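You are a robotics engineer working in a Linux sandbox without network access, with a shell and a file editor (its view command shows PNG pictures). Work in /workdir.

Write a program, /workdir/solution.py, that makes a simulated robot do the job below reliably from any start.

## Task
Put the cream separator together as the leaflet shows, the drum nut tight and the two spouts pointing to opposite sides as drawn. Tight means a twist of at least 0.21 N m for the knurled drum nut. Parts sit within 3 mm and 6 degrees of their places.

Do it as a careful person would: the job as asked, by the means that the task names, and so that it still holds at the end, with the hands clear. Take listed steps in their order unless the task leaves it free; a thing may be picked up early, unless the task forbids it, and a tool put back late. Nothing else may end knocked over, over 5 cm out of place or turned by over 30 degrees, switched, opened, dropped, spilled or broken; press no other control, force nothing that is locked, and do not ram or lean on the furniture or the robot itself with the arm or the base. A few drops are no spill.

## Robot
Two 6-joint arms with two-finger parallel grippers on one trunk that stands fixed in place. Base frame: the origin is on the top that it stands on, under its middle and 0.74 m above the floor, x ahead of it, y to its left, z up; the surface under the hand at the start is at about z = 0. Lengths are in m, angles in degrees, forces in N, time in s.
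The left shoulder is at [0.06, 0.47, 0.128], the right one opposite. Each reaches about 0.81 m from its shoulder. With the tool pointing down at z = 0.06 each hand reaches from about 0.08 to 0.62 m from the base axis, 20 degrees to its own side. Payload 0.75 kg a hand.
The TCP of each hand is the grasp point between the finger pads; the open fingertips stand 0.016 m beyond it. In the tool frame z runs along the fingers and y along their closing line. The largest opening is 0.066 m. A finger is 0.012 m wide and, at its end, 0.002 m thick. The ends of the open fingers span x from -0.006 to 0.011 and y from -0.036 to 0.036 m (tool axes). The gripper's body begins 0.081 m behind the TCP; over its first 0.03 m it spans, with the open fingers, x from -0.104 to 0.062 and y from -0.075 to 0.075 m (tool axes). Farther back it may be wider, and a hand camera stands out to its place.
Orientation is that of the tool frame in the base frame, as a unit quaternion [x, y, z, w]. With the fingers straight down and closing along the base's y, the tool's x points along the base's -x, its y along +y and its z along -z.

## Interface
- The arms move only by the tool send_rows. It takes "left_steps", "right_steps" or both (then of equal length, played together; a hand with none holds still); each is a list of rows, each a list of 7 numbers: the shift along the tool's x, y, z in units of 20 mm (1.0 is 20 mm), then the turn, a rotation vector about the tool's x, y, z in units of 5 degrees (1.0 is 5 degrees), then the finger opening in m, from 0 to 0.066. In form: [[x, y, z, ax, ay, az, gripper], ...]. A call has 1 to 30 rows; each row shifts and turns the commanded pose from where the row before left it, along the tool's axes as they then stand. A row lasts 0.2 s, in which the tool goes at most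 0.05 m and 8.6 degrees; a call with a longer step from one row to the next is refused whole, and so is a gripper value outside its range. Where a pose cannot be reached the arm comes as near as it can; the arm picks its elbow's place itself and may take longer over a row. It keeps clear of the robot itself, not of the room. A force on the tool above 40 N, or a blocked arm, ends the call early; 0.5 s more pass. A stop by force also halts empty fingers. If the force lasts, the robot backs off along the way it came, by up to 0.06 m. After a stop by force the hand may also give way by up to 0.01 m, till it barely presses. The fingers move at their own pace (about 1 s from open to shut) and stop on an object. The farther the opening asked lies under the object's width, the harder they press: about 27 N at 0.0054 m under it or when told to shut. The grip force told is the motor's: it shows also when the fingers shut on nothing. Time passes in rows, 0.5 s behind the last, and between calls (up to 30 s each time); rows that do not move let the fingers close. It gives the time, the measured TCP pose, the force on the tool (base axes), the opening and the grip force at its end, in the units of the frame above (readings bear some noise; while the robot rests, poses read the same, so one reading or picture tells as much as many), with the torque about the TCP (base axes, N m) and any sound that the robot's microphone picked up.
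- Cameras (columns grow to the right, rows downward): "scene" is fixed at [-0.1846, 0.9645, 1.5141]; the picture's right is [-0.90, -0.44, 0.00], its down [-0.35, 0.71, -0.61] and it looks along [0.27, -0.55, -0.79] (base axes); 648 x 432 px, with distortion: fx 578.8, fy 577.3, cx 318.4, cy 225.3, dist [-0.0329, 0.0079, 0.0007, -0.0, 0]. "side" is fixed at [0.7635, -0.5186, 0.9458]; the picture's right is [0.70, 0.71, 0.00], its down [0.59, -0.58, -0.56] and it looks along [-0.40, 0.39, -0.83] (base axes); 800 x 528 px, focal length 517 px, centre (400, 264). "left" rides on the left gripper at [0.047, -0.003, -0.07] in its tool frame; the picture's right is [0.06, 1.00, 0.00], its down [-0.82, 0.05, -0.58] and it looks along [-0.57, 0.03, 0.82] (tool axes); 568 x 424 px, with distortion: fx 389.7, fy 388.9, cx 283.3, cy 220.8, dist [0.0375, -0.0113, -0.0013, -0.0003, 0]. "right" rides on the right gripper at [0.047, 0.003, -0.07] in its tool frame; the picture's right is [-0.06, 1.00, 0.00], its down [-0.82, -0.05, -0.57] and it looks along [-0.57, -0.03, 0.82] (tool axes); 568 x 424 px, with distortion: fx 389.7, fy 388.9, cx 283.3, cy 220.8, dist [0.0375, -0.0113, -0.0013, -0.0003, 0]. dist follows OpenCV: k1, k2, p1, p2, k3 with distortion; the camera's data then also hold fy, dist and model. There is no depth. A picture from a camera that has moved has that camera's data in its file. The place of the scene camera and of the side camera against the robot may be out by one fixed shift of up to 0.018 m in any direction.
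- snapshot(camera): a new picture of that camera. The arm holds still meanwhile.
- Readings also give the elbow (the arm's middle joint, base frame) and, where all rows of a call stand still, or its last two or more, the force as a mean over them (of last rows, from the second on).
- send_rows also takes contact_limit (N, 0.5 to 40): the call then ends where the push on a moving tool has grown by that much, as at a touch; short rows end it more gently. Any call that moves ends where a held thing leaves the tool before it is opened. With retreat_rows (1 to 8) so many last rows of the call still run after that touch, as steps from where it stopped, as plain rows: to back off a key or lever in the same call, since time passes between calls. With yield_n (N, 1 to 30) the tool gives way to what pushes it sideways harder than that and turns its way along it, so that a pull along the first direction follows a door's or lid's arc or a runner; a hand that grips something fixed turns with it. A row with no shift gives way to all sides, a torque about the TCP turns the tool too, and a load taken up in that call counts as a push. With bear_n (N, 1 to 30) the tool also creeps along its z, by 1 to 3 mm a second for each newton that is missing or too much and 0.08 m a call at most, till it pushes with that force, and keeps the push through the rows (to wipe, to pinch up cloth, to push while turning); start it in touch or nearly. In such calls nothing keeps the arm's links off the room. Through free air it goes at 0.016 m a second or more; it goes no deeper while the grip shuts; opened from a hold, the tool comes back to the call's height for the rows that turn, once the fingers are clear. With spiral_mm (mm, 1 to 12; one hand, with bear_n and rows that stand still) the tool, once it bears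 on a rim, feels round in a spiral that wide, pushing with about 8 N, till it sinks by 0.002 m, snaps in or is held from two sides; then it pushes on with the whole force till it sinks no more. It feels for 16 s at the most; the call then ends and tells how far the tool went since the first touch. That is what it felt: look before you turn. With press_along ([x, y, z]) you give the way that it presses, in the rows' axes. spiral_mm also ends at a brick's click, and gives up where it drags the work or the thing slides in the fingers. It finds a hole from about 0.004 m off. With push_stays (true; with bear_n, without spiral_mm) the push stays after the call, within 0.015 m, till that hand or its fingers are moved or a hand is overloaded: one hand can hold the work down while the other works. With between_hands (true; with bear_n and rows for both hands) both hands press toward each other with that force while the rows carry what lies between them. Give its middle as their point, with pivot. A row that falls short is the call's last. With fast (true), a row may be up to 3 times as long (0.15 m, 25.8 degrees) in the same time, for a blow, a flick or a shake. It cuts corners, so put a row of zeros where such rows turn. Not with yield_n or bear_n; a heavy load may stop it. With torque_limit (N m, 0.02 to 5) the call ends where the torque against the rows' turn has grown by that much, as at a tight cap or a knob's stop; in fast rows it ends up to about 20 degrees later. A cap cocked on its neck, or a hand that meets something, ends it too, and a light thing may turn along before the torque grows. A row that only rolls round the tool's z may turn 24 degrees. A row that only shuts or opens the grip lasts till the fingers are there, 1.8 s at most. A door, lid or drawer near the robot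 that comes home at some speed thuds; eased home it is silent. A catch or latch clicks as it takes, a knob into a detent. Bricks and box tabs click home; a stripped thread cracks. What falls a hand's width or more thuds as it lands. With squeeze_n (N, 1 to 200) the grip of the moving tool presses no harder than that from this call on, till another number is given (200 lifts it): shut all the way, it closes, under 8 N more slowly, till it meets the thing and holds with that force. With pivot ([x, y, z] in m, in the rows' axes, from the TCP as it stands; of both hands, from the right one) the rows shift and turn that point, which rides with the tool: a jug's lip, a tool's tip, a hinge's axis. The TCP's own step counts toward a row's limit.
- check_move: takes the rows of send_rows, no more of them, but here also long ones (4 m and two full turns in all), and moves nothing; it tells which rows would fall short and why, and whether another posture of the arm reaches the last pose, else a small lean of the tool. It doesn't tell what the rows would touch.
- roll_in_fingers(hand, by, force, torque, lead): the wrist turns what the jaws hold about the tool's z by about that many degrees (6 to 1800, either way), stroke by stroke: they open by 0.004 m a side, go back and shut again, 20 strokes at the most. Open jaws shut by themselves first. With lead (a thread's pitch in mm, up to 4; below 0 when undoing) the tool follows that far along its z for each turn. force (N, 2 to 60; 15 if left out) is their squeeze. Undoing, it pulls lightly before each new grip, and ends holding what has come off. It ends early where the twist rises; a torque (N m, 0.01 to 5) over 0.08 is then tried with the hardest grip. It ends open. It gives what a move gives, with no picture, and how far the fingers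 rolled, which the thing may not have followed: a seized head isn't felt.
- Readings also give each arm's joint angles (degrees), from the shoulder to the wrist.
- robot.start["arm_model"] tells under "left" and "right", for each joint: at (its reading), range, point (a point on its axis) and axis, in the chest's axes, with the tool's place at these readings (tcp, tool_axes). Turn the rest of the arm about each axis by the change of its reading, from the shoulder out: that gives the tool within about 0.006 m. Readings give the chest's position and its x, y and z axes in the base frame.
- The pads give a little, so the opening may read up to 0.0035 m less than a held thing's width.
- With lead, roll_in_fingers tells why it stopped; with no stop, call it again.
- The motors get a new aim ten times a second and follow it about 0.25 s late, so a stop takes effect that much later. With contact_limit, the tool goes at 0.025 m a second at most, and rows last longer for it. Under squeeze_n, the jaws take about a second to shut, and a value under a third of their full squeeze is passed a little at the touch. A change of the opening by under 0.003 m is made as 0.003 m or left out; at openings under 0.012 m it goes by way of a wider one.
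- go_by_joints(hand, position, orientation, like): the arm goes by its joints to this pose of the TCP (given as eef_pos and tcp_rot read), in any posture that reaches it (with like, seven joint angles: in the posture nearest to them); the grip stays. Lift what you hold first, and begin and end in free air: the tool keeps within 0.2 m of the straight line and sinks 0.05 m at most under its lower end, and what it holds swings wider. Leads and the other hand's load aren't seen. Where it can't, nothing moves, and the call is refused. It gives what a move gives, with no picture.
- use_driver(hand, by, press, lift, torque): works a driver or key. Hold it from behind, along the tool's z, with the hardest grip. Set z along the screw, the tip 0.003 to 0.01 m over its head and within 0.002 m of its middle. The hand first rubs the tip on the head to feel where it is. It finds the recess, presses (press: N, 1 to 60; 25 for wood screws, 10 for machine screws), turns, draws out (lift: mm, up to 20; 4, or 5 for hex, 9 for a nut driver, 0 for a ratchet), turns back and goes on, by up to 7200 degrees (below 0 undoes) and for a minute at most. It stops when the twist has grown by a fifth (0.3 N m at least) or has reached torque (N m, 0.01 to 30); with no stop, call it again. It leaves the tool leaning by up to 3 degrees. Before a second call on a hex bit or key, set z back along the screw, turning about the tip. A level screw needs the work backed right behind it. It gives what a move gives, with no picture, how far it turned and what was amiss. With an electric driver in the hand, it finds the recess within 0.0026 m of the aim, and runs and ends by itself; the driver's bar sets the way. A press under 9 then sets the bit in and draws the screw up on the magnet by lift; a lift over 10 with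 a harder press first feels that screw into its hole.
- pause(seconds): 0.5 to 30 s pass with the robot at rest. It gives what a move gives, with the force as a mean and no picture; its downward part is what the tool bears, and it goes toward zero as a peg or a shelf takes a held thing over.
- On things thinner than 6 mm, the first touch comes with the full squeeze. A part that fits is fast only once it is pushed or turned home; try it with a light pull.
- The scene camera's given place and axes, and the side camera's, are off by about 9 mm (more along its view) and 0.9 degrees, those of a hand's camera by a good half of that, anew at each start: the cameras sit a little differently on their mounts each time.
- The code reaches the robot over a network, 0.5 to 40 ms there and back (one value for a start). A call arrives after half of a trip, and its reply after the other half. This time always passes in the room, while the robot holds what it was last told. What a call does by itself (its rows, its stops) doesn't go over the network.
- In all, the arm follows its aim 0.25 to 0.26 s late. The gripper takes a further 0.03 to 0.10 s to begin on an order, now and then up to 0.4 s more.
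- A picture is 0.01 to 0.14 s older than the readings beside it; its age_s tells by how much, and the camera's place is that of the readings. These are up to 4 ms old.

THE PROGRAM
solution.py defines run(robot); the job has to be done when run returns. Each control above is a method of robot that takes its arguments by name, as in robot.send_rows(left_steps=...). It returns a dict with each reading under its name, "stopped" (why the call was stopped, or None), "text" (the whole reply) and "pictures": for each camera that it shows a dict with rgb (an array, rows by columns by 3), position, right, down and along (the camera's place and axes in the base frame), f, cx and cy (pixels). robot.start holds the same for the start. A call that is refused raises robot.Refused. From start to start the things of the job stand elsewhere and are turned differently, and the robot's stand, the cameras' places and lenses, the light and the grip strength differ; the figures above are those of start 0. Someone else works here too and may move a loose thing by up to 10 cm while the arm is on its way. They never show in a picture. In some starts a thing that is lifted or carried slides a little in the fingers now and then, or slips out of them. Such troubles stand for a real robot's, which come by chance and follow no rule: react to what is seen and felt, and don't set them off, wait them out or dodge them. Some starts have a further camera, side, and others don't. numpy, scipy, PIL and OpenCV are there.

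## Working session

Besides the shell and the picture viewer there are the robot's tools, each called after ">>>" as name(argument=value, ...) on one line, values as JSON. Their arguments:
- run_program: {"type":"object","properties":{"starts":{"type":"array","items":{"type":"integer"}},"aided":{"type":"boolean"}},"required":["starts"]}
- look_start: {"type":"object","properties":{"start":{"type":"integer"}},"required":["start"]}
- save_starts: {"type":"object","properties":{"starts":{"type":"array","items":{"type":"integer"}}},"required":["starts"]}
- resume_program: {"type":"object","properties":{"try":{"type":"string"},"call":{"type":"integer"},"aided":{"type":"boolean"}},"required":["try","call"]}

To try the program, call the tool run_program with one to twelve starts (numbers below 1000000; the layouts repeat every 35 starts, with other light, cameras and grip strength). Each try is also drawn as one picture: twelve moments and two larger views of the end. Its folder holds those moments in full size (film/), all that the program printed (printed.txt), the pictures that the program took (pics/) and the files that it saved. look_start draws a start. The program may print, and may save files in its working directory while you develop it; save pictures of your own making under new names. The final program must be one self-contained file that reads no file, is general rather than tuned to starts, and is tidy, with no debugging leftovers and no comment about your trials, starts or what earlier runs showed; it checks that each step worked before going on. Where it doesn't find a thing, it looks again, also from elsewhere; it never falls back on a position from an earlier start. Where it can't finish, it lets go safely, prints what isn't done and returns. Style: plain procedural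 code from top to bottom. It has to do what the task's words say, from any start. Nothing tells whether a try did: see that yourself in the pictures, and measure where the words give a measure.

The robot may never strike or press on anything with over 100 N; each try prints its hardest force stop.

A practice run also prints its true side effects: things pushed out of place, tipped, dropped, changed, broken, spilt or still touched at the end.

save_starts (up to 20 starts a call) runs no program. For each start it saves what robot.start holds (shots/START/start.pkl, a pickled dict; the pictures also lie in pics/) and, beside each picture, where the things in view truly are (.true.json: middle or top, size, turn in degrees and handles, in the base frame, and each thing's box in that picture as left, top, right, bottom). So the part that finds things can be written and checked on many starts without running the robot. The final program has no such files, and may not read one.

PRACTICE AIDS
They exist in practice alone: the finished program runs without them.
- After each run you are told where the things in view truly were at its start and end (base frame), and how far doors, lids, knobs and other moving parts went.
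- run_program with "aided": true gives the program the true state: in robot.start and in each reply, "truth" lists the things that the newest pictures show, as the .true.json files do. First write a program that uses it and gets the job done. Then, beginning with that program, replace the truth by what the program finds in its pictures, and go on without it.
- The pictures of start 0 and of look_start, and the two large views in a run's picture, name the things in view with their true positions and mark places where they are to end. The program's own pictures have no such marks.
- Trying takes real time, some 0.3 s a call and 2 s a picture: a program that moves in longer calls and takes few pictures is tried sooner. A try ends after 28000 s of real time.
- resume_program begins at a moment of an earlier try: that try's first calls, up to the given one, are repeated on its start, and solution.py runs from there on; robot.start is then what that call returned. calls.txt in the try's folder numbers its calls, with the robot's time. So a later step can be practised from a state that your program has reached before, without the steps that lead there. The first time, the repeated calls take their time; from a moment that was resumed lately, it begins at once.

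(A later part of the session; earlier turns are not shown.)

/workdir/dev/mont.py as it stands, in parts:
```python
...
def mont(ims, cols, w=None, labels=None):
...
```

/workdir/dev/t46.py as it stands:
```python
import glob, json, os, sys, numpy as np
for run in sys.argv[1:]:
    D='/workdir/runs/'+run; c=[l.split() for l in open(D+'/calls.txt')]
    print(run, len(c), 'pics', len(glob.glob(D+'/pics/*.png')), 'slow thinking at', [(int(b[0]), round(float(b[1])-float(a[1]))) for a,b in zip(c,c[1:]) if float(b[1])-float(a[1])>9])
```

```bash
cd /workdir; md5sum solution.py; cat src/*.py | md5sum; ls runs | tail -15
```

```text
03756543b24ecc3ca1a58dfc7253f75a  solution.py
03756543b24ecc3ca1a58dfc7253f75a  -
029_start87
029_start94
029_start96
030_start100
030_start102
030_start106
030_start140
030_start88
030_start90
030_start91
030_start92
030_start93
030_start95
030_start97
030_start99
```

>>> run_program(starts=[91,108,109,110,111,112,113,114,116,117,103])

```text
start 91: the program ran to its end; ended at 1241 s after 675 calls; force stops 0; side effects: none; picture: runs/031_start91/film.png
truly, at the start (base frame, m): drum bottom middle [0.483, -0.013, 0.05], turned -84.0 degrees; drum seal middle [0.339, 0.086, 0.018], turned -78.0 degrees; milk distributor middle [0.463, 0.069, 0.027], turned 159.0 degrees; cone disc middle [0.341, 0.361, 0.028], turned -90.0 degrees; cone disc middle [0.341, 0.281, 0.028], turned -90.0 degrees; cone disc middle [0.34, 0.201, 0.028], turned -90.0 degrees; cone disc middle [0.421, 0.36, 0.028], turned -90.0 degrees; cone disc middle [0.421, 0.28, 0.028], turned -90.0 degrees; cone disc middle [0.42, 0.2, 0.028], turned -90.0 degrees; cone disc middle [0.501, 0.36, 0.028], turned -90.0 degrees; cone disc middle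 [0.501, 0.28, 0.028], turned -90.0 degrees; brass top disc middle [0.5, 0.2, 0.032], turned -90.0 degrees; drum hood middle [0.666, 0.211, 0.031], turned 173.0 degrees; skim milk spout middle [0.273, -0.064, 0.034], turned -93.0 degrees; cream spout middle [0.46, -0.242, 0.027], turned -86.0 degrees; float chamber middle [0.297, -0.437, 0.019], turned 63.0 degrees
truly, at the end (base frame, m): drum bottom middle [0.41, -0.07, 0.117], turned -94.0 degrees; drum seal middle [0.411, -0.07, 0.09], turned 34.0 degrees; milk distributor middle [0.41, -0.07, 0.118], turned 174.0 degrees; cone disc middle [0.41, -0.07, 0.109], turned -91.0 degrees; cone disc middle [0.411, -0.07, 0.106], turned -163.0 degrees; cone disc middle [0.41, -0.07, 0.102], turned 176.0 degrees; cone disc middle [0.411, -0.07, 0.119], turned -78.0 degrees; cone disc middle [0.41, -0.07, 0.116], turned -163.0 degrees; cone disc middle [0.411, -0.07, 0.113], turned 130.0 degrees; cone disc middle [0.411, -0.07, 0.126], turned -71.0 degrees; cone disc middle [0.411, -0.07, 0.123], turned -159.0 degrees; brass top disc middle [0.41, -0.07, 0.134], turned 135.0 degrees; drum hood middle [0.41, -0.07, 0.123], turned 142.0 degrees; skim milk spout middle [0.41, -0.037, 0.099], turned 90.0 degrees; cream spout middle [0.409, -0.103, 0.151], turned -92.0 degrees; float chamber middle [0.41, -0.071, 0.19], turned 117.0 degrees
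The cream separator is put together.

start 108: the program ran to its end; ended at 1319 s after 730 calls; force stops 0; side effects: none; picture: runs/031_start108/film.png
truly, at the start (base frame, m): drum bottom middle [0.4, 0.128, 0.05], turned -123.0 degrees; drum seal middle [0.287, 0.095, 0.018], turned -121.0 degrees; milk distributor middle [0.155, 0.056, 0.027], turned 83.0 degrees; cone disc middle [0.285, 0.487, 0.028], turned -109.0 degrees; cone disc middle [0.26, 0.411, 0.028], turned -109.0 degrees; cone disc middle [0.234, 0.335, 0.028], turned -109.0 degrees; cone disc middle [0.361, 0.461, 0.028], turned -109.0 degrees; cone disc middle [0.335, 0.385, 0.028], turned -109.0 degrees; cone disc middle [0.31, 0.309, 0.028], turned -109.0 degrees; cone disc middle [0.437, 0.436, 0.028], turned -109.0 degrees; cone disc middle [0.411, 0.36, 0.028], turned -109.0 degrees; brass top disc middle [0.386, 0.284, 0.032], turned -109.0 degrees; drum hood middle [0.523, -0.014, 0.031], turned -104.0 degrees; skim milk spout middle [0.185, -0.189, 0.034], turned -176.0 degrees; cream spout middle [0.384, -0.186, 0.027], turned 92.0 degrees; float chamber middle [0.34, -0.34, 0.019], turned 93.0 degrees
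truly, at the end (base frame, m): drum bottom middle [0.41, 0.03, 0.117], turned -94.0 degrees; drum seal middle [0.41, 0.029, 0.09], turned -78.0 degrees; milk distributor middle [0.41, 0.03, 0.118], turned 102.0 degrees; cone disc middle [0.409, 0.03, 0.109], turned -135.0 degrees; cone disc middle [0.41, 0.031, 0.106], turned -75.0 degrees; cone disc middle [0.41, 0.03, 0.102], turned -89.0 degrees; cone disc middle [0.41, 0.03, 0.119], turned -150.0 degrees; cone disc middle [0.41, 0.03, 0.116], turned 180.0 degrees; cone disc middle [0.409, 0.03, 0.113], turned -108.0 degrees; cone disc middle [0.41, 0.031, 0.126], turned -150.0 degrees; cone disc middle [0.41, 0.03, 0.123], turned -106.0 degrees; brass top disc middle [0.41, 0.03, 0.134], turned -135.0 degrees; drum hood middle [0.41, 0.03, 0.123], turned -114.0 degrees; skim milk spout middle [0.41, 0.062, 0.099], turned 91.0 degrees; cream spout middle [0.409, -0.003, 0.151], turned -92.0 degrees; float chamber middle [0.41, 0.03, 0.19], turned 69.0 degrees
Mishap: the disc does not go in.
The cream separator is put together.

start 109: the program ran to its end; ended at 1483 s after 807 calls; force stops 0; side effects: none; picture: runs/031_start109/film.png
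truly, at the start (base frame, m): drum bottom middle [0.133, -0.048, 0.05], turned 146.0 degrees; drum seal middle [0.363, 0.035, 0.018], turned -80.0 degrees; milk distributor middle [0.263, -0.022, 0.027], turned -148.0 degrees; cone disc middle [0.255, 0.384, 0.028], turned -110.0 degrees; cone disc middle [0.228, 0.309, 0.028], turned -110.0 degrees; cone disc middle [0.201, 0.234, 0.028], turned -110.0 degrees; cone disc middle [0.331, 0.357, 0.028], turned -110.0 degrees; cone disc middle [0.304, 0.282, 0.028], turned -110.0 degrees; cone disc middle [0.276, 0.207, 0.028], turned -110.0 degrees; cone disc middle [0.406, 0.33, 0.028], turned -110.0 degrees; cone disc middle [0.379, 0.255, 0.028], turned -110.0 degrees; brass top disc middle [0.352, 0.18, 0.032], turned -110.0 degrees; drum hood middle [0.498, 0.033, 0.031], turned -91.0 degrees; skim milk spout middle [0.163, -0.216, 0.034], turned -11.0 degrees; cream spout middle [0.46, -0.314, 0.027], turned -92.0 degrees; float chamber middle [0.225, -0.366, 0.019], turned 174.0 degrees
truly, at the end (base frame, m): drum bottom middle [0.41, -0.07, 0.117], turned 85.0 degrees; drum seal middle [0.411, -0.071, 0.09], turned -98.0 degrees; milk distributor middle [0.41, -0.07, 0.118], turned -162.0 degrees; cone disc middle [0.41, -0.069, 0.109], turned 101.0 degrees; cone disc middle [0.409, -0.07, 0.106], turned 151.0 degrees; cone disc middle [0.409, -0.07, 0.102], turned 161.0 degrees; cone disc middle [0.41, -0.07, 0.119], turned -77.0 degrees; cone disc middle [0.41, -0.07, 0.116], turned -169.0 degrees; cone disc middle [0.41, -0.07, 0.113], turned 132.0 degrees; cone disc middle [0.41, -0.07, 0.126], turned -131.0 degrees; cone disc middle [0.41, -0.07, 0.123], turned -89.0 degrees; brass top disc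 middle [0.41, -0.07, 0.134], turned -150.0 degrees; drum hood middle [0.41, -0.07, 0.123], turned -122.0 degrees; skim milk spout middle [0.41, -0.037, 0.099], turned 88.0 degrees; cream spout middle [0.409, -0.103, 0.151], turned -92.0 degrees; float chamber middle [0.41, -0.07, 0.19], turned 141.0 degrees
Mishap: the disc does not go in.
Mishap: a place is out of reach.
Mishap: a place is out of reach.
Mishap: a place is out of reach.
Mishap: the disc does not go in.
Mishap: the disc does not sit in its place.
Mishap: the disc does not go in.
Mishap: the disc does not sit in its place.
Mishap: the tap does not go in.
The cream separator is put together.

start 110: the program ran to its end; ended at 1217 s after 670 calls; force stops 0; side effects: none; picture: runs/031_start110/film.png
truly, at the start (base frame, m): drum bottom middle [0.237, 0.256, 0.05], turned -135.0 degrees; drum seal middle [0.262, -0.077, 0.018], turned -106.0 degrees; milk distributor middle [0.334, 0.027, 0.027], turned 85.0 degrees; cone disc middle [0.36, 0.33, 0.028], turned -90.0 degrees; cone disc middle [0.36, 0.25, 0.028], turned -90.0 degrees; cone disc middle [0.359, 0.17, 0.028], turned -90.0 degrees; cone disc middle [0.44, 0.33, 0.028], turned -90.0 degrees; cone disc middle [0.44, 0.25, 0.028], turned -90.0 degrees; cone disc middle [0.439, 0.17, 0.028], turned -90.0 degrees; cone disc middle [0.52, 0.329, 0.028], turned -90.0 degrees; cone disc middle [0.52, 0.249, 0.028], turned -90.0 degrees; brass top disc middle [0.519, 0.169, 0.032], turned -90.0 degrees; drum hood middle [0.499, -0.019, 0.031], turned -86.0 degrees; skim milk spout middle [0.246, -0.264, 0.034], turned -33.0 degrees; cream spout middle [0.456, -0.29, 0.027], turned -94.0 degrees; float chamber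 middle [0.244, -0.527, 0.019], turned 161.0 degrees
truly, at the end (base frame, m): drum bottom middle [0.41, -0.07, 0.117], turned 86.0 degrees; milk distributor middle [0.41, -0.07, 0.118], turned 83.0 degrees; cone disc middle [0.411, -0.07, 0.109], turned -98.0 degrees; cone disc middle [0.41, -0.07, 0.106], turned -165.0 degrees; cone disc middle [0.41, -0.07, 0.102], turned 173.0 degrees; cone disc middle [0.41, -0.069, 0.119], turned -76.0 degrees; cone disc middle [0.41, -0.07, 0.116], turned -167.0 degrees; cone disc middle [0.411, -0.07, 0.113], turned 129.0 degrees; cone disc middle [0.41, -0.07, 0.126], turned -63.0 degrees; cone disc middle [0.411, -0.07, 0.123], turned -154.0 degrees; brass top disc middle [0.411, -0.07, 0.134], turned -135.0 degrees; drum hood middle [0.41, -0.07, 0.123], turned -56.0 degrees; skim milk spout middle [0.412, -0.037, 0.099], turned 89.0 degrees; cream spout middle [0.411, -0.102, 0.151], turned -89.0 degrees; float chamber middle [0.409, -0.069, 0.19], turned -49.0 degrees; milk float middle [0.41, -0.068, 0.195], turned 33.0 degrees
Mishap: the disc does not go in.
Mishap: the disc does not go in.
The cream separator is put together.

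start 111: the program ran to its end; ended at 1268 s after 694 calls; force stops 0; side effects: none; picture: runs/031_start111/film.png
truly, at the start (base frame, m): drum bottom middle [0.501, -0.032, 0.05], turned 131.0 degrees; drum seal middle [0.295, -0.086, 0.018], turned -60.0 degrees; milk distributor middle [0.137, -0.095, 0.027], turned 55.0 degrees; cone disc middle [0.284, 0.333, 0.028], turned -92.0 degrees; cone disc middle [0.281, 0.253, 0.028], turned -92.0 degrees; cone disc middle [0.278, 0.173, 0.028], turned -92.0 degrees; cone disc middle [0.364, 0.33, 0.028], turned -92.0 degrees; cone disc middle [0.361, 0.25, 0.028], turned -92.0 degrees; cone disc middle [0.358, 0.17, 0.028], turned -92.0 degrees; cone disc middle [0.444, 0.327, 0.028], turned -92.0 degrees; cone disc middle [0.441, 0.248, 0.028], turned -92.0 degrees; brass top disc middle [0.438, 0.168, 0.032], turned -92.0 degrees; drum hood middle [0.515, 0.074, 0.031], turned 22.0 degrees; skim milk spout middle [0.166, -0.235, 0.034], turned -3.0 degrees; cream spout middle [0.364, -0.294, 0.027], turned 88.0 degrees; float chamber middle [0.269, -0.489, 0.019], turned 51.0 degrees
truly, at the end (base frame, m): drum bottom middle [0.41, -0.07, 0.117], turned 176.0 degrees; drum seal middle [0.41, -0.071, 0.09], turned 101.0 degrees; milk distributor middle [0.41, -0.07, 0.118], turned 26.0 degrees; cone disc middle [0.41, -0.071, 0.109], turned -166.0 degrees; cone disc middle [0.41, -0.07, 0.106], turned -166.0 degrees; cone disc middle [0.41, -0.07, 0.102], turned -124.0 degrees; cone disc middle [0.41, -0.07, 0.119], turned -80.0 degrees; cone disc middle [0.41, -0.07, 0.116], turned -166.0 degrees; cone disc middle [0.41, -0.07, 0.113], turned 131.0 degrees; cone disc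 middle [0.41, -0.071, 0.126], turned -65.0 degrees; cone disc middle [0.41, -0.07, 0.123], turned -87.0 degrees; brass top disc middle [0.41, -0.071, 0.134], turned -137.0 degrees; drum hood middle [0.41, -0.071, 0.123], turned 22.0 degrees; skim milk spout middle [0.412, -0.038, 0.099], turned 88.0 degrees; cream spout middle [0.411, -0.103, 0.151], turned -89.0 degrees; float chamber middle [0.41, -0.07, 0.19], turned 144.0 degrees
The cream separator is put together.

start 112: the program ran to its end; ended at 1384 s after 745 calls; force stops 0; side effects: none; picture: runs/031_start112/film.png
truly, at the start (base frame, m): drum bottom middle [0.262, 0.094, 0.05], turned 35.0 degrees; drum seal middle [0.26, -0.052, 0.018], turned -106.0 degrees; milk distributor middle [0.196, 0.193, 0.027], turned 14.0 degrees; cone disc middle [0.373, 0.367, 0.028], turned -86.0 degrees; cone disc middle [0.379, 0.287, 0.028], turned -86.0 degrees; cone disc middle [0.384, 0.207, 0.028], turned -86.0 degrees; cone disc middle [0.453, 0.372, 0.028], turned -86.0 degrees; cone disc middle [0.459, 0.292, 0.028], turned -86.0 degrees; cone disc middle [0.464, 0.213, 0.028], turned -86.0 degrees; cone disc middle [0.533, 0.378, 0.028], turned -86.0 degrees; cone disc middle [0.538, 0.298, 0.028], turned -86.0 degrees; brass top disc middle [0.544, 0.218, 0.032], turned -86.0 degrees; drum hood middle [0.359, 0.025, 0.031], turned -179.0 degrees; skim milk spout middle [0.244, -0.255, 0.034], turned 108.0 degrees; cream spout middle [0.415, -0.287, 0.027], turned -73.0 degrees; float chamber middle [0.335, -0.506, 0.019], turned 6.0 degrees
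truly, at the end (base frame, m): drum bottom middle [0.41, -0.07, 0.117], turned -5.0 degrees; drum seal middle [0.41, -0.07, 0.09], turned -149.0 degrees; milk distributor middle [0.41, -0.07, 0.118], turned -17.0 degrees; cone disc middle [0.41, -0.07, 0.102], turned -90.0 degrees; cone disc middle [0.409, -0.07, 0.106], turned -148.0 degrees; cone disc middle [0.409, -0.07, 0.109], turned -148.0 degrees; cone disc middle [0.41, -0.07, 0.113], turned -74.0 degrees; cone disc middle [0.41, -0.07, 0.116], turned 131.0 degrees; cone disc middle [0.409, -0.071, 0.119], turned -135.0 degrees; cone disc middle [0.409, -0.07, 0.123], turned -75.0 degrees; cone disc middle [0.409, -0.07, 0.126], turned -39.0 degrees; brass top disc middle [0.409, -0.07, 0.134], turned -134.0 degrees; drum hood middle [0.409, -0.07, 0.123], turned -166.0 degrees; skim milk spout middle [0.409, -0.037, 0.099], turned 90.0 degrees; cream spout middle [0.409, -0.103, 0.152], turned -90.0 degrees; float chamber middle [0.409, -0.07, 0.19], turned 22.0 degrees
Mishap: stopped in row 6 (right hand): the held thing left the tool.
The cream separator is put together.

start 113: the program ran to its end; ended at 1208 s after 661 calls; force stops 0; side effects: none; picture: runs/031_start113/film.png
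truly, at the start (base frame, m): drum bottom middle [0.114, -0.087, 0.05], turned 54.0 degrees; drum seal middle [0.281, -0.114, 0.018], turned -117.0 degrees; milk distributor middle [0.42, 0.065, 0.027], turned 11.0 degrees; cone disc middle [0.382, 0.36, 0.028], turned -98.0 degrees; cone disc middle [0.371, 0.281, 0.028], turned -98.0 degrees; cone disc middle [0.36, 0.202, 0.028], turned -98.0 degrees; cone disc middle [0.461, 0.349, 0.028], turned -98.0 degrees; cone disc middle [0.45, 0.27, 0.028], turned -98.0 degrees; cone disc middle [0.439, 0.191, 0.028], turned -98.0 degrees; cone disc middle [0.54, 0.339, 0.028], turned -98.0 degrees; cone disc middle [0.529, 0.259, 0.028], turned -98.0 degrees; brass top disc middle [0.518, 0.18, 0.032], turned -98.0 degrees; drum hood middle [0.512, -0.082, 0.031], turned -173.0 degrees; skim milk spout middle [0.32, -0.273, 0.034], turned -90.0 degrees; cream spout middle [0.451, -0.266, 0.027], turned -97.0 degrees; float chamber middle [0.421, -0.5, 0.019], turned 113.0 degrees
truly, at the end (base frame, m): drum seal middle [0.41, -0.07, 0.09], turned -157.0 degrees; milk distributor middle [0.41, -0.07, 0.118], turned 11.0 degrees; cone disc middle [0.41, -0.071, 0.109], turned -87.0 degrees; cone disc middle [0.409, -0.07, 0.106], turned -162.0 degrees; cone disc middle [0.41, -0.071, 0.102], turned -174.0 degrees; cone disc middle [0.41, -0.071, 0.119], turned -71.0 degrees; cone disc middle [0.409, -0.07, 0.116], turned 140.0 degrees; cone disc middle [0.41, -0.07, 0.113], turned -176.0 degrees; cone disc middle [0.41, -0.071, 0.126], turned -72.0 degrees; cone disc middle [0.41, -0.07, 0.123], turned -161.0 degrees; brass top disc middle [0.41, -0.071, 0.134], turned -143.0 degrees; drum hood middle [0.41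, -0.071, 0.123], turned 159.0 degrees; skim milk spout middle [0.41, -0.038, 0.099], turned 90.0 degrees; cream spout middle [0.409, -0.102, 0.151], turned -91.0 degrees; float chamber middle [0.411, -0.07, 0.19], turned 158.0 degrees; milk float middle [0.41, -0.071, 0.195], turned -38.0 degrees
Mishap: the bottom is not where it was.
The cream separator is put together.

start 114: the program ran to its end; ended at 1255 s after 687 calls; force stops 0; side effects: none; picture: runs/031_start114/film.png
truly, at the start (base frame, m): drum bottom middle [0.203, -0.142, 0.05], turned -4.0 degrees; drum seal middle [0.304, -0.051, 0.018], turned -106.0 degrees; milk distributor middle [0.129, 0.152, 0.027], turned 1.0 degrees; cone disc middle [0.329, 0.282, 0.028], turned -76.0 degrees; cone disc middle [0.349, 0.204, 0.028], turned -76.0 degrees; cone disc middle [0.368, 0.127, 0.028], turned -76.0 degrees; cone disc middle [0.406, 0.302, 0.028], turned -76.0 degrees; cone disc middle [0.426, 0.224, 0.028], turned -76.0 degrees; cone disc middle [0.446, 0.147, 0.028], turned -76.0 degrees; cone disc middle [0.484, 0.322, 0.028], turned -76.0 degrees; cone disc middle [0.504, 0.244, 0.028], turned -76.0 degrees; brass top disc middle [0.523, 0.167, 0.032], turned -76.0 degrees; drum hood middle [0.506, -0.007, 0.031], turned 130.0 degrees; skim milk spout middle [0.327, -0.244, 0.034], turned -89.0 degrees; cream spout middle [0.455, -0.268, 0.027], turned -90.0 degrees; float chamber middle [0.289, -0.474, 0.019], turned -130.0 degrees
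truly, at the end (base frame, m): drum bottom middle [0.41, -0.07, 0.117], turned -5.0 degrees; drum seal middle [0.41, -0.07, 0.09], turned -146.0 degrees; milk distributor middle [0.41, -0.07, 0.118], turned -46.0 degrees; cone disc middle [0.41, -0.07, 0.102], turned -140.0 degrees; cone disc middle [0.411, -0.07, 0.106], turned -138.0 degrees; cone disc middle [0.41, -0.07, 0.109], turned -94.0 degrees; cone disc middle [0.41, -0.07, 0.113], turned -77.0 degrees; cone disc middle [0.411, -0.07, 0.116], turned -71.0 degrees; cone disc middle [0.41, -0.07, 0.119], turned -77.0 degrees; cone disc middle [0.411, -0.07, 0.123], turned -63.0 degrees; cone disc middle [0.411, -0.069, 0.126], turned -137.0 degrees; brass top disc middle [0.41, -0.07, 0.134], turned -91.0 degrees; drum hood middle [0.41, -0.07, 0.123], turned 129.0 degrees; skim milk spout middle [0.412, -0.037, 0.099], turned 89.0 degrees; cream spout middle [0.409, -0.102, 0.151], turned -91.0 degrees; float chamber middle [0.41, -0.069, 0.19], turned -57.0 degrees
Mishap: the float does not sit in its place.
The cream separator is put together.

start 116: the program ran to its end; ended at 1325 s after 751 calls; force stops 0; side effects: none; picture: runs/031_start116/film.png
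truly, at the start (base frame, m): drum bottom middle [0.242, 0.183, 0.05], turned -93.0 degrees; drum seal middle [0.304, 0.052, 0.018], turned -109.0 degrees; milk distributor middle [0.189, 0.311, 0.027], turned 17.0 degrees; cone disc middle [0.353, 0.341, 0.028], turned -88.0 degrees; cone disc middle [0.355, 0.261, 0.028], turned -88.0 degrees; cone disc middle [0.357, 0.181, 0.028], turned -88.0 degrees; cone disc middle [0.433, 0.343, 0.028], turned -88.0 degrees; cone disc middle [0.435, 0.263, 0.028], turned -88.0 degrees; cone disc middle [0.437, 0.183, 0.028], turned -88.0 degrees; cone disc middle [0.513, 0.345, 0.028], turned -88.0 degrees; cone disc middle [0.515, 0.265, 0.028], turned -88.0 degrees; brass top disc middle [0.517, 0.185, 0.032], turned -88.0 degrees; drum hood middle [0.657, 0.298, 0.031], turned -176.0 degrees; skim milk spout middle [0.219, -0.2, 0.034], turned -3.0 degrees; cream spout middle [0.439, -0.187, 0.027], turned -95.0 degrees; float chamber middle [0.288, -0.381, 0.019], turned 117.0 degrees
truly, at the end (base frame, m): drum bottom middle [0.41, -0.02, 0.117], turned -95.0 degrees; drum seal middle [0.411, -0.02, 0.09], turned -29.0 degrees; milk distributor middle [0.41, -0.02, 0.118], turned 108.0 degrees; cone disc middle [0.41, -0.02, 0.102], turned -84.0 degrees; cone disc middle [0.41, -0.019, 0.106], turned -89.0 degrees; cone disc middle [0.41, -0.02, 0.109], turned -91.0 degrees; cone disc middle [0.41, -0.019, 0.113], turned -147.0 degrees; cone disc middle [0.41, -0.019, 0.116], turned -135.0 degrees; cone disc middle [0.41, -0.019, 0.123], turned -102.0 degrees; brass top disc middle [0.41, -0.02, 0.134], turned -117.0 degrees; drum hood middle [0.41, -0.02, 0.123], turned 139.0 degrees; skim milk spout middle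 [0.409, 0.012, 0.099], turned 90.0 degrees; cream spout middle [0.409, -0.053, 0.151], turned -91.0 degrees; float chamber middle [0.409, -0.02, 0.19], turned 124.0 degrees; milk float middle [0.408, -0.021, 0.195], turned 148.0 degrees; milk bowl middle [0.41, -0.021, 0.239], turned 33.0 degrees
The cream separator is put together.

start 117: the program ran to its end; ended at 1210 s after 671 calls; force stops 0; side effects: none; picture: runs/031_start117/film.png
truly, at the start (base frame, m): drum bottom middle [0.404, -0.093, 0.05], turned 98.0 degrees; drum seal middle [0.138, -0.053, 0.018], turned -89.0 degrees; milk distributor middle [0.226, -0.161, 0.027], turned 172.0 degrees; cone disc middle [0.252, 0.365, 0.028], turned -87.0 degrees; cone disc middle [0.256, 0.285, 0.028], turned -87.0 degrees; cone disc middle [0.26, 0.205, 0.028], turned -87.0 degrees; cone disc middle [0.332, 0.369, 0.028], turned -87.0 degrees; cone disc middle [0.336, 0.289, 0.028], turned -87.0 degrees; cone disc middle [0.34, 0.209, 0.028], turned -87.0 degrees; cone disc middle [0.411, 0.373, 0.028], turned -87.0 degrees; cone disc middle [0.416, 0.293, 0.028], turned -87.0 degrees; brass top disc middle [0.42, 0.214, 0.032], turned -87.0 degrees; drum hood middle [0.397, 0.089, 0.031], turned -62.0 degrees; skim milk spout middle [0.198, -0.331, 0.034], turned -79.0 degrees; cream spout middle [0.34, -0.242, 0.027], turned 91.0 degrees; float chamber middle [0.296, -0.588, 0.019], turned 128.0 degrees
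truly, at the end (base frame, m): drum bottom middle [0.31, -0.07, 0.117], turned 175.0 degrees; drum seal middle [0.31, -0.07, 0.09], turned -150.0 degrees; cone disc middle [0.31, -0.07, 0.102], turned 144.0 degrees; cone disc middle [0.31, -0.071, 0.106], turned -99.0 degrees; cone disc middle [0.309, -0.07, 0.109], turned -94.0 degrees; cone disc middle [0.31, -0.07, 0.113], turned -127.0 degrees; cone disc middle [0.31, -0.07, 0.116], turned -112.0 degrees; cone disc middle [0.309, -0.07, 0.119], turned -108.0 degrees; cone disc middle [0.31, -0.071, 0.123], turned -128.0 degrees; cone disc middle [0.309, -0.07, 0.126], turned -130.0 degrees; skim milk spout middle [0.311, -0.038, 0.099], turned 89.0 degrees; cream spout middle [0.309, -0.102, 0.151], turned -89.0 degrees; float chamber middle [0.309, -0.069, 0.19], turned -141.0 degrees; milk float middle [0.308, -0.068, 0.195], turned -152.0 degrees; milk bowl middle [0.309, -0.07, 0.239], turned 108.0 degrees; outlet stopper middle [0.309, -0.07, 0.255], turned 103.0 degrees
The cream separator is put together.

start 103: the program ran to its end; ended at 1608 s after 790 calls; force stops 0; side effects: none; picture: runs/031_start103/film.png
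truly, at the start (base frame, m): drum bottom middle [0.09, 0.205, 0.05], turned -140.0 degrees; drum seal middle [0.239, 0.134, 0.018], turned -90.0 degrees; milk distributor middle [0.237, 0.001, 0.027], turned 32.0 degrees; cone disc middle [0.364, 0.409, 0.028], turned -83.0 degrees; cone disc middle [0.373, 0.329, 0.028], turned -83.0 degrees; cone disc middle [0.383, 0.25, 0.028], turned -83.0 degrees; cone disc middle [0.443, 0.418, 0.028], turned -83.0 degrees; cone disc middle [0.453, 0.339, 0.028], turned -83.0 degrees; cone disc middle [0.462, 0.259, 0.028], turned -83.0 degrees; cone disc middle [0.523, 0.427, 0.028], turned -83.0 degrees; cone disc middle [0.532, 0.348, 0.028], turned -83.0 degrees; brass top disc middle [0.542, 0.269, 0.032], turned -83.0 degrees; drum hood middle [0.462, -0.031, 0.031], turned 41.0 degrees; skim milk spout middle [0.27, -0.223, 0.034], turned -90.0 degrees; cream spout middle [0.4, -0.247, 0.027], turned -95.0 degrees; float chamber middle [0.232, -0.411, 0.019], turned -22.0 degrees
truly, at the end (base frame, m): drum bottom middle [0.36, -0.02, 0.117], turned -94.0 degrees; drum seal middle [0.36, -0.02, 0.09], turned -136.0 degrees; milk distributor middle [0.36, -0.02, 0.118], turned 11.0 degrees; cone disc middle [0.36, -0.02, 0.102], turned -113.0 degrees; cone disc middle [0.36, -0.02, 0.106], turned -77.0 degrees; cone disc middle [0.36, -0.02, 0.109], turned -111.0 degrees; cone disc middle [0.36, -0.02, 0.113], turned -130.0 degrees; cone disc middle [0.36, -0.02, 0.116], turned -131.0 degrees; cone disc middle [0.36, -0.02, 0.119], turned -145.0 degrees; cone disc middle [0.36, -0.02, 0.123], turned -118.0 degrees; cone disc middle [0.36, -0.02, 0.126], turned -132.0 degrees; brass top disc middle [0.36,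 -0.02, 0.134], turned -113.0 degrees; skim milk spout middle [0.36, 0.013, 0.099], turned 91.0 degrees; cream spout middle [0.359, -0.053, 0.151], turned -91.0 degrees; float chamber middle [0.359, -0.021, 0.19], turned 77.0 degrees; milk float middle [0.358, -0.02, 0.195], turned 71.0 degrees
Mishap: stopped in row 7 (right hand): the held thing left the tool.
Mishap: the tap is not where it was.
Mishap: the tap is not found.
The cream separator is put together.
```

```bash
cd /workdir; md5sum solution.py runs/031_start103/solution.py; python - <<'EOF'
import cv2,glob,sys
sys.path.insert(0,'dev'); from mont import mont
S=(91,108,109,110,111,112,113,114,116,117,103)
ims=[cv2.imread(sorted(glob.glob(f'runs/031_start{s}/film/11_*'))[0]) for s in S]
cv2.imwrite('dev/v/b.png',mont(ims,3,600,[str(s) for s in S]))
ims=[cv2.imread(sorted(glob.glob(f'runs/031_start{s}/pics/*.png'))[k]) for s in S for k in (-3,)]
cv2.imwrite('dev/v/a.png',mont(ims,4,420,[str(s) for s in S]))
EOF
python dev/t46.py $(ls runs | grep ^031)
```

```text
03756543b24ecc3ca1a58dfc7253f75a  solution.py
03756543b24ecc3ca1a58dfc7253f75a  runs/031_start103/solution.py
031_start103 790 pics 199 slow thinking at [(644, 12), (656, 10), (665, 10), (671, 11), (685, 10), (691, 10), (702, 11), (710, 10), (724, 13), (731, 13), (733, 9), (746, 11), (769, 14)]
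031_start108 730 pics 150 slow thinking at [(704, 14)]
031_start109 807 pics 161 slow thinking at [(449, 17), (774, 15)]
031_start110 670 pics 152 slow thinking at [(641, 14)]
031_start111 694 pics 138 slow thinking at [(72, 11), (611, 10), (664, 11)]
031_start112 745 pics 145 slow thinking at [(703, 15), (713, 12)]
031_start113 661 pics 146 slow thinking at []
031_start114 687 pics 151 slow thinking at []
031_start116 751 pics 151 slow thinking at [(729, 13)]
031_start117 671 pics 144 slow thinking at []
031_start91 675 pics 139 slow thinking at [(313, 17), (656, 11)]
```

View /workdir/dev/v/b.png

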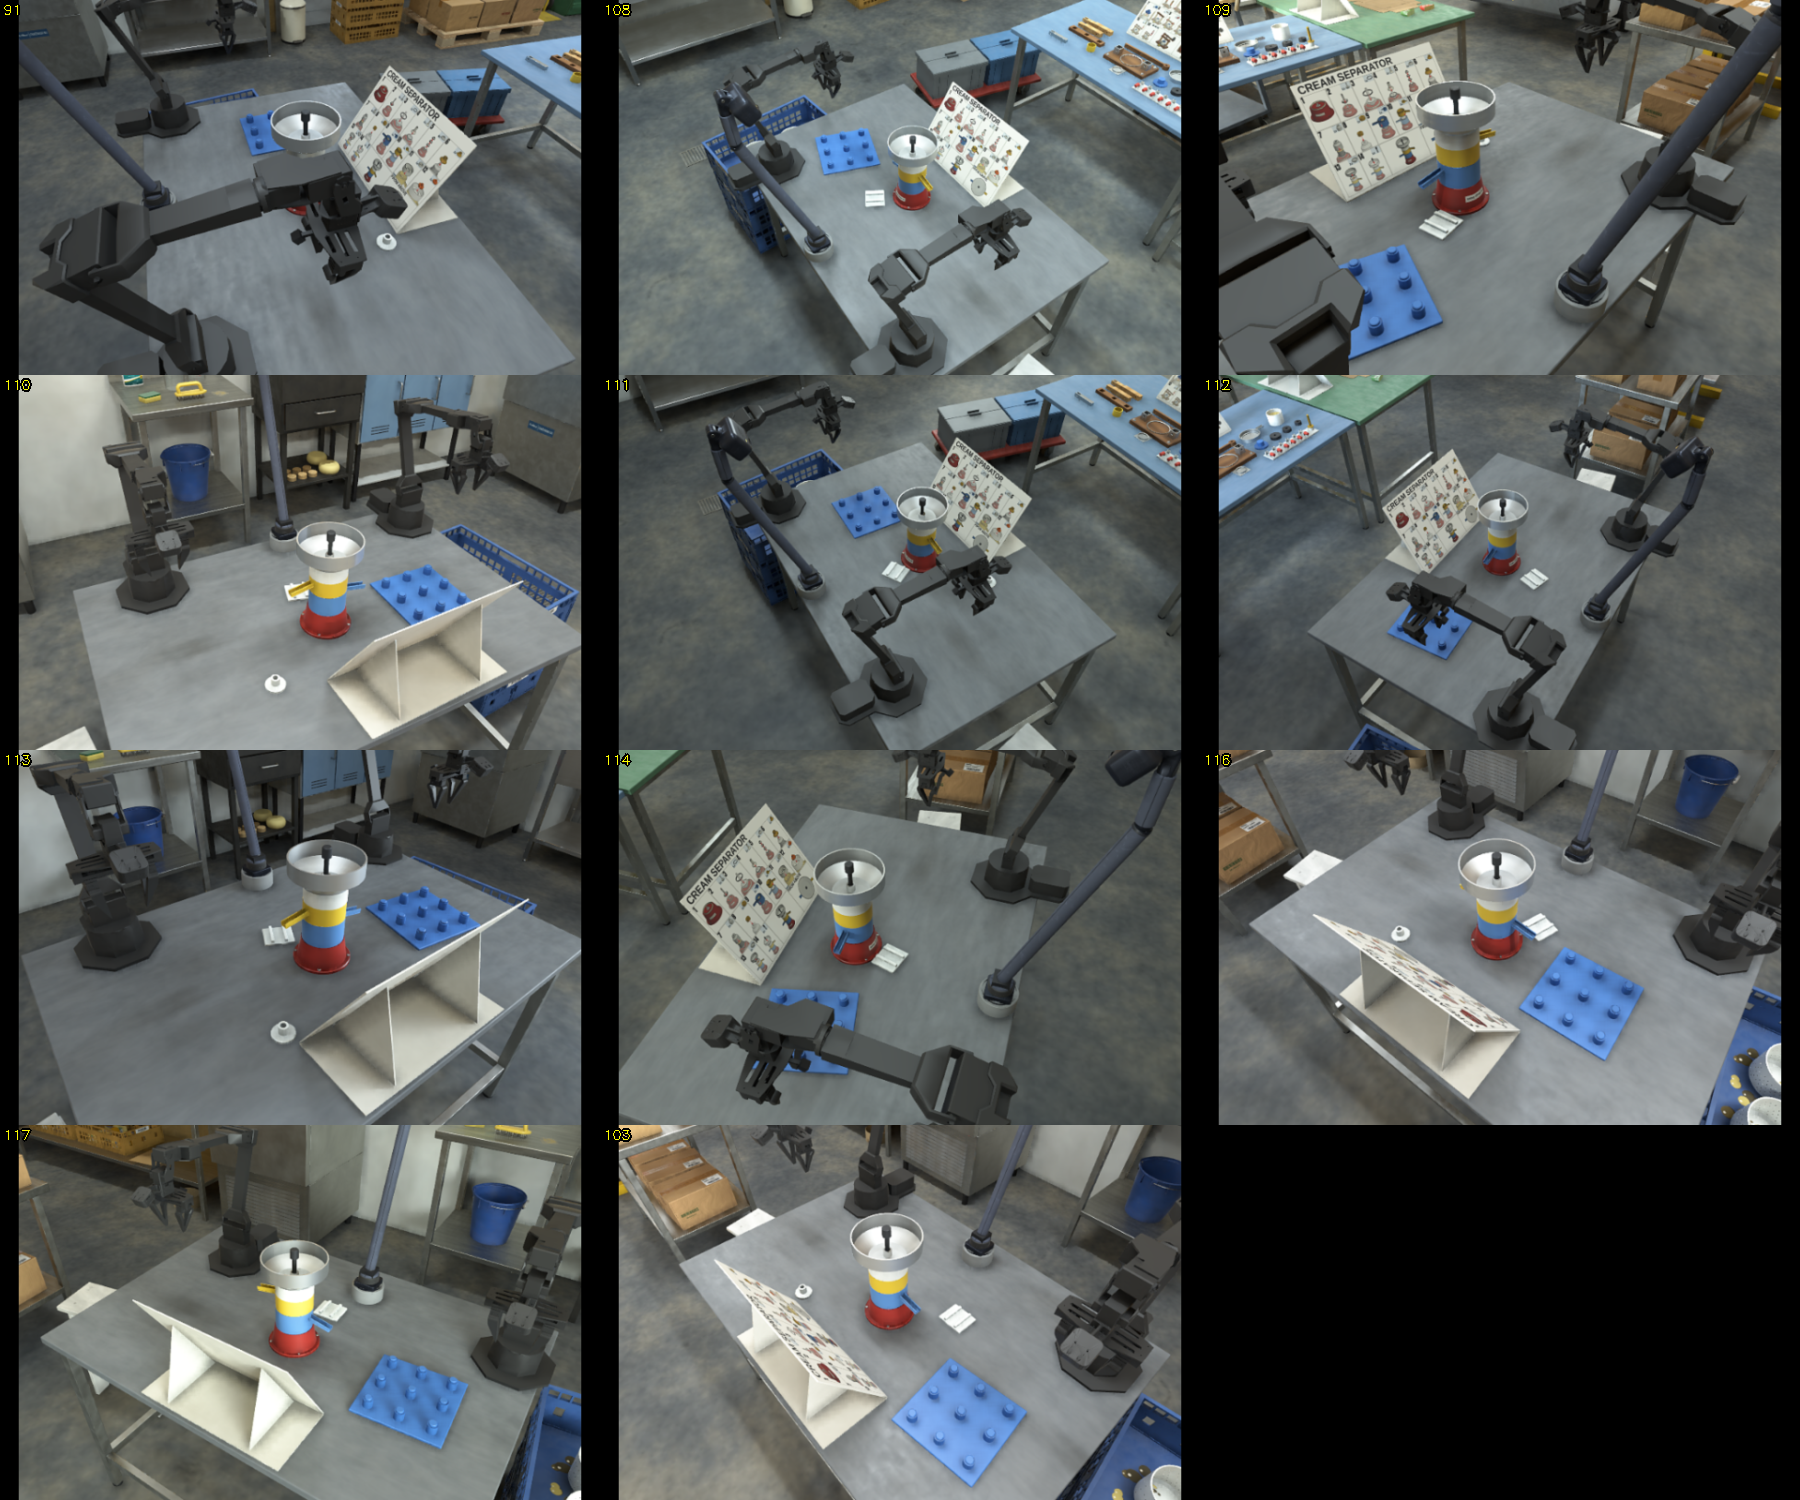

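View /workdir/dev/v/a.png

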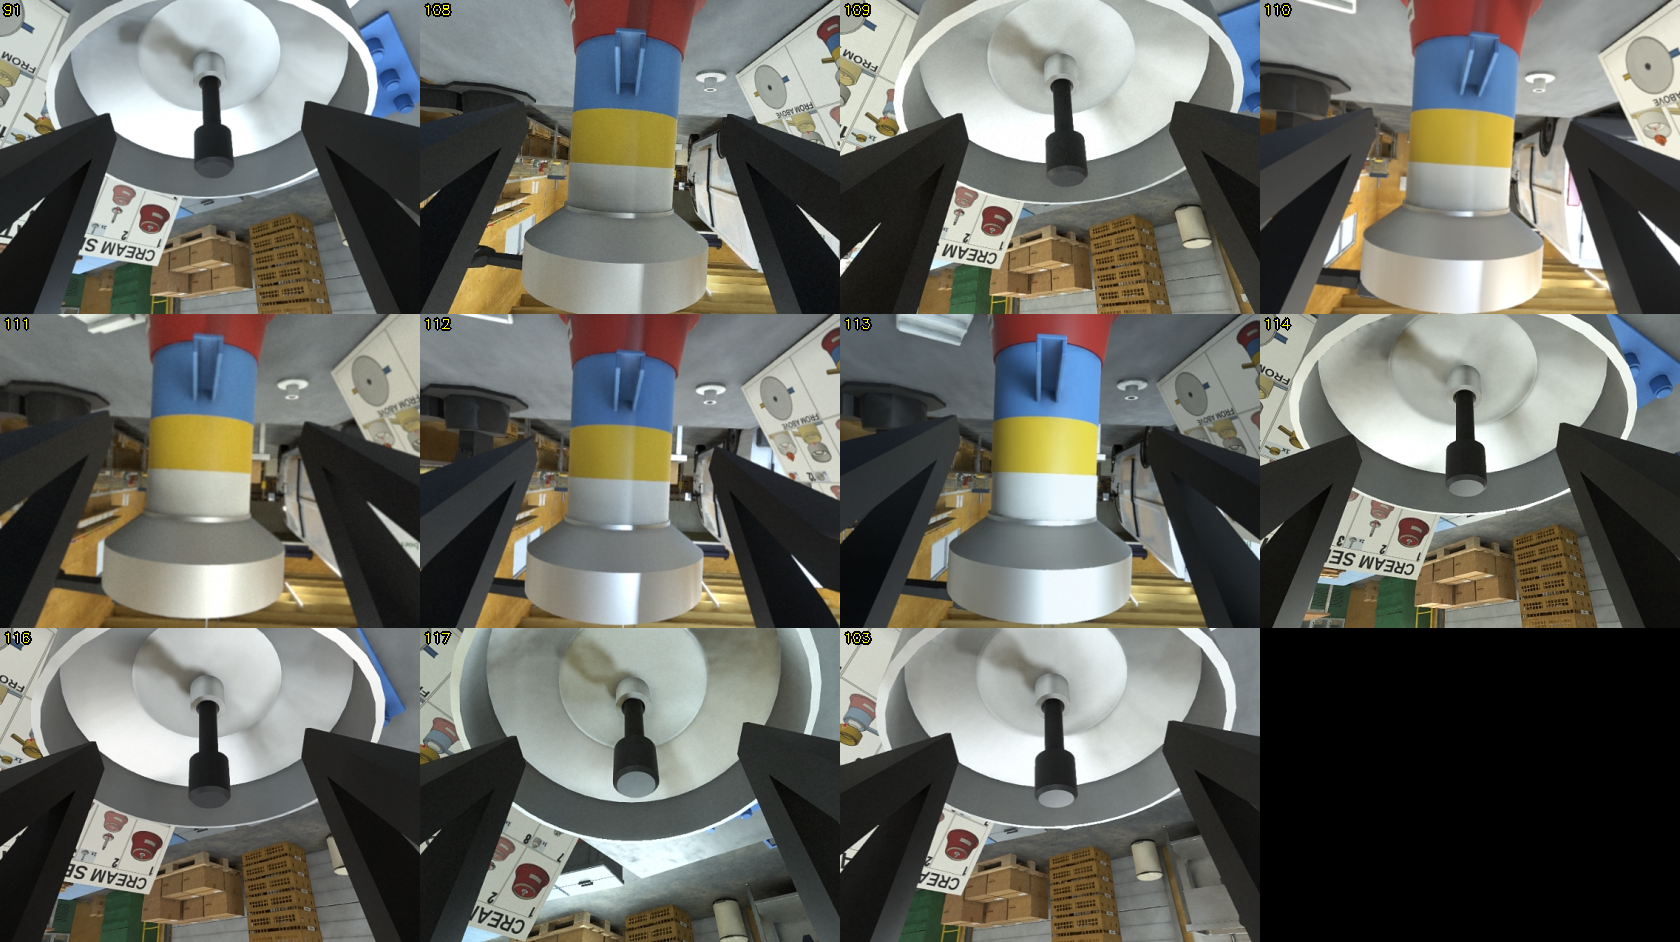

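```bash
cd /workdir && md5sum solution.py && cat src/*.py | md5sum && python3 -m py_compile solution.py && echo compiled && wc -l solution.py && grep -nE "open\(|pickle|imwrite|imread|truth|np\.load|np\.save" solution.py | head
```

```text
03756543b24ecc3ca1a58dfc7253f75a  solution.py
03756543b24ecc3ca1a58dfc7253f75a  -
compiled
2444 solution.py
```

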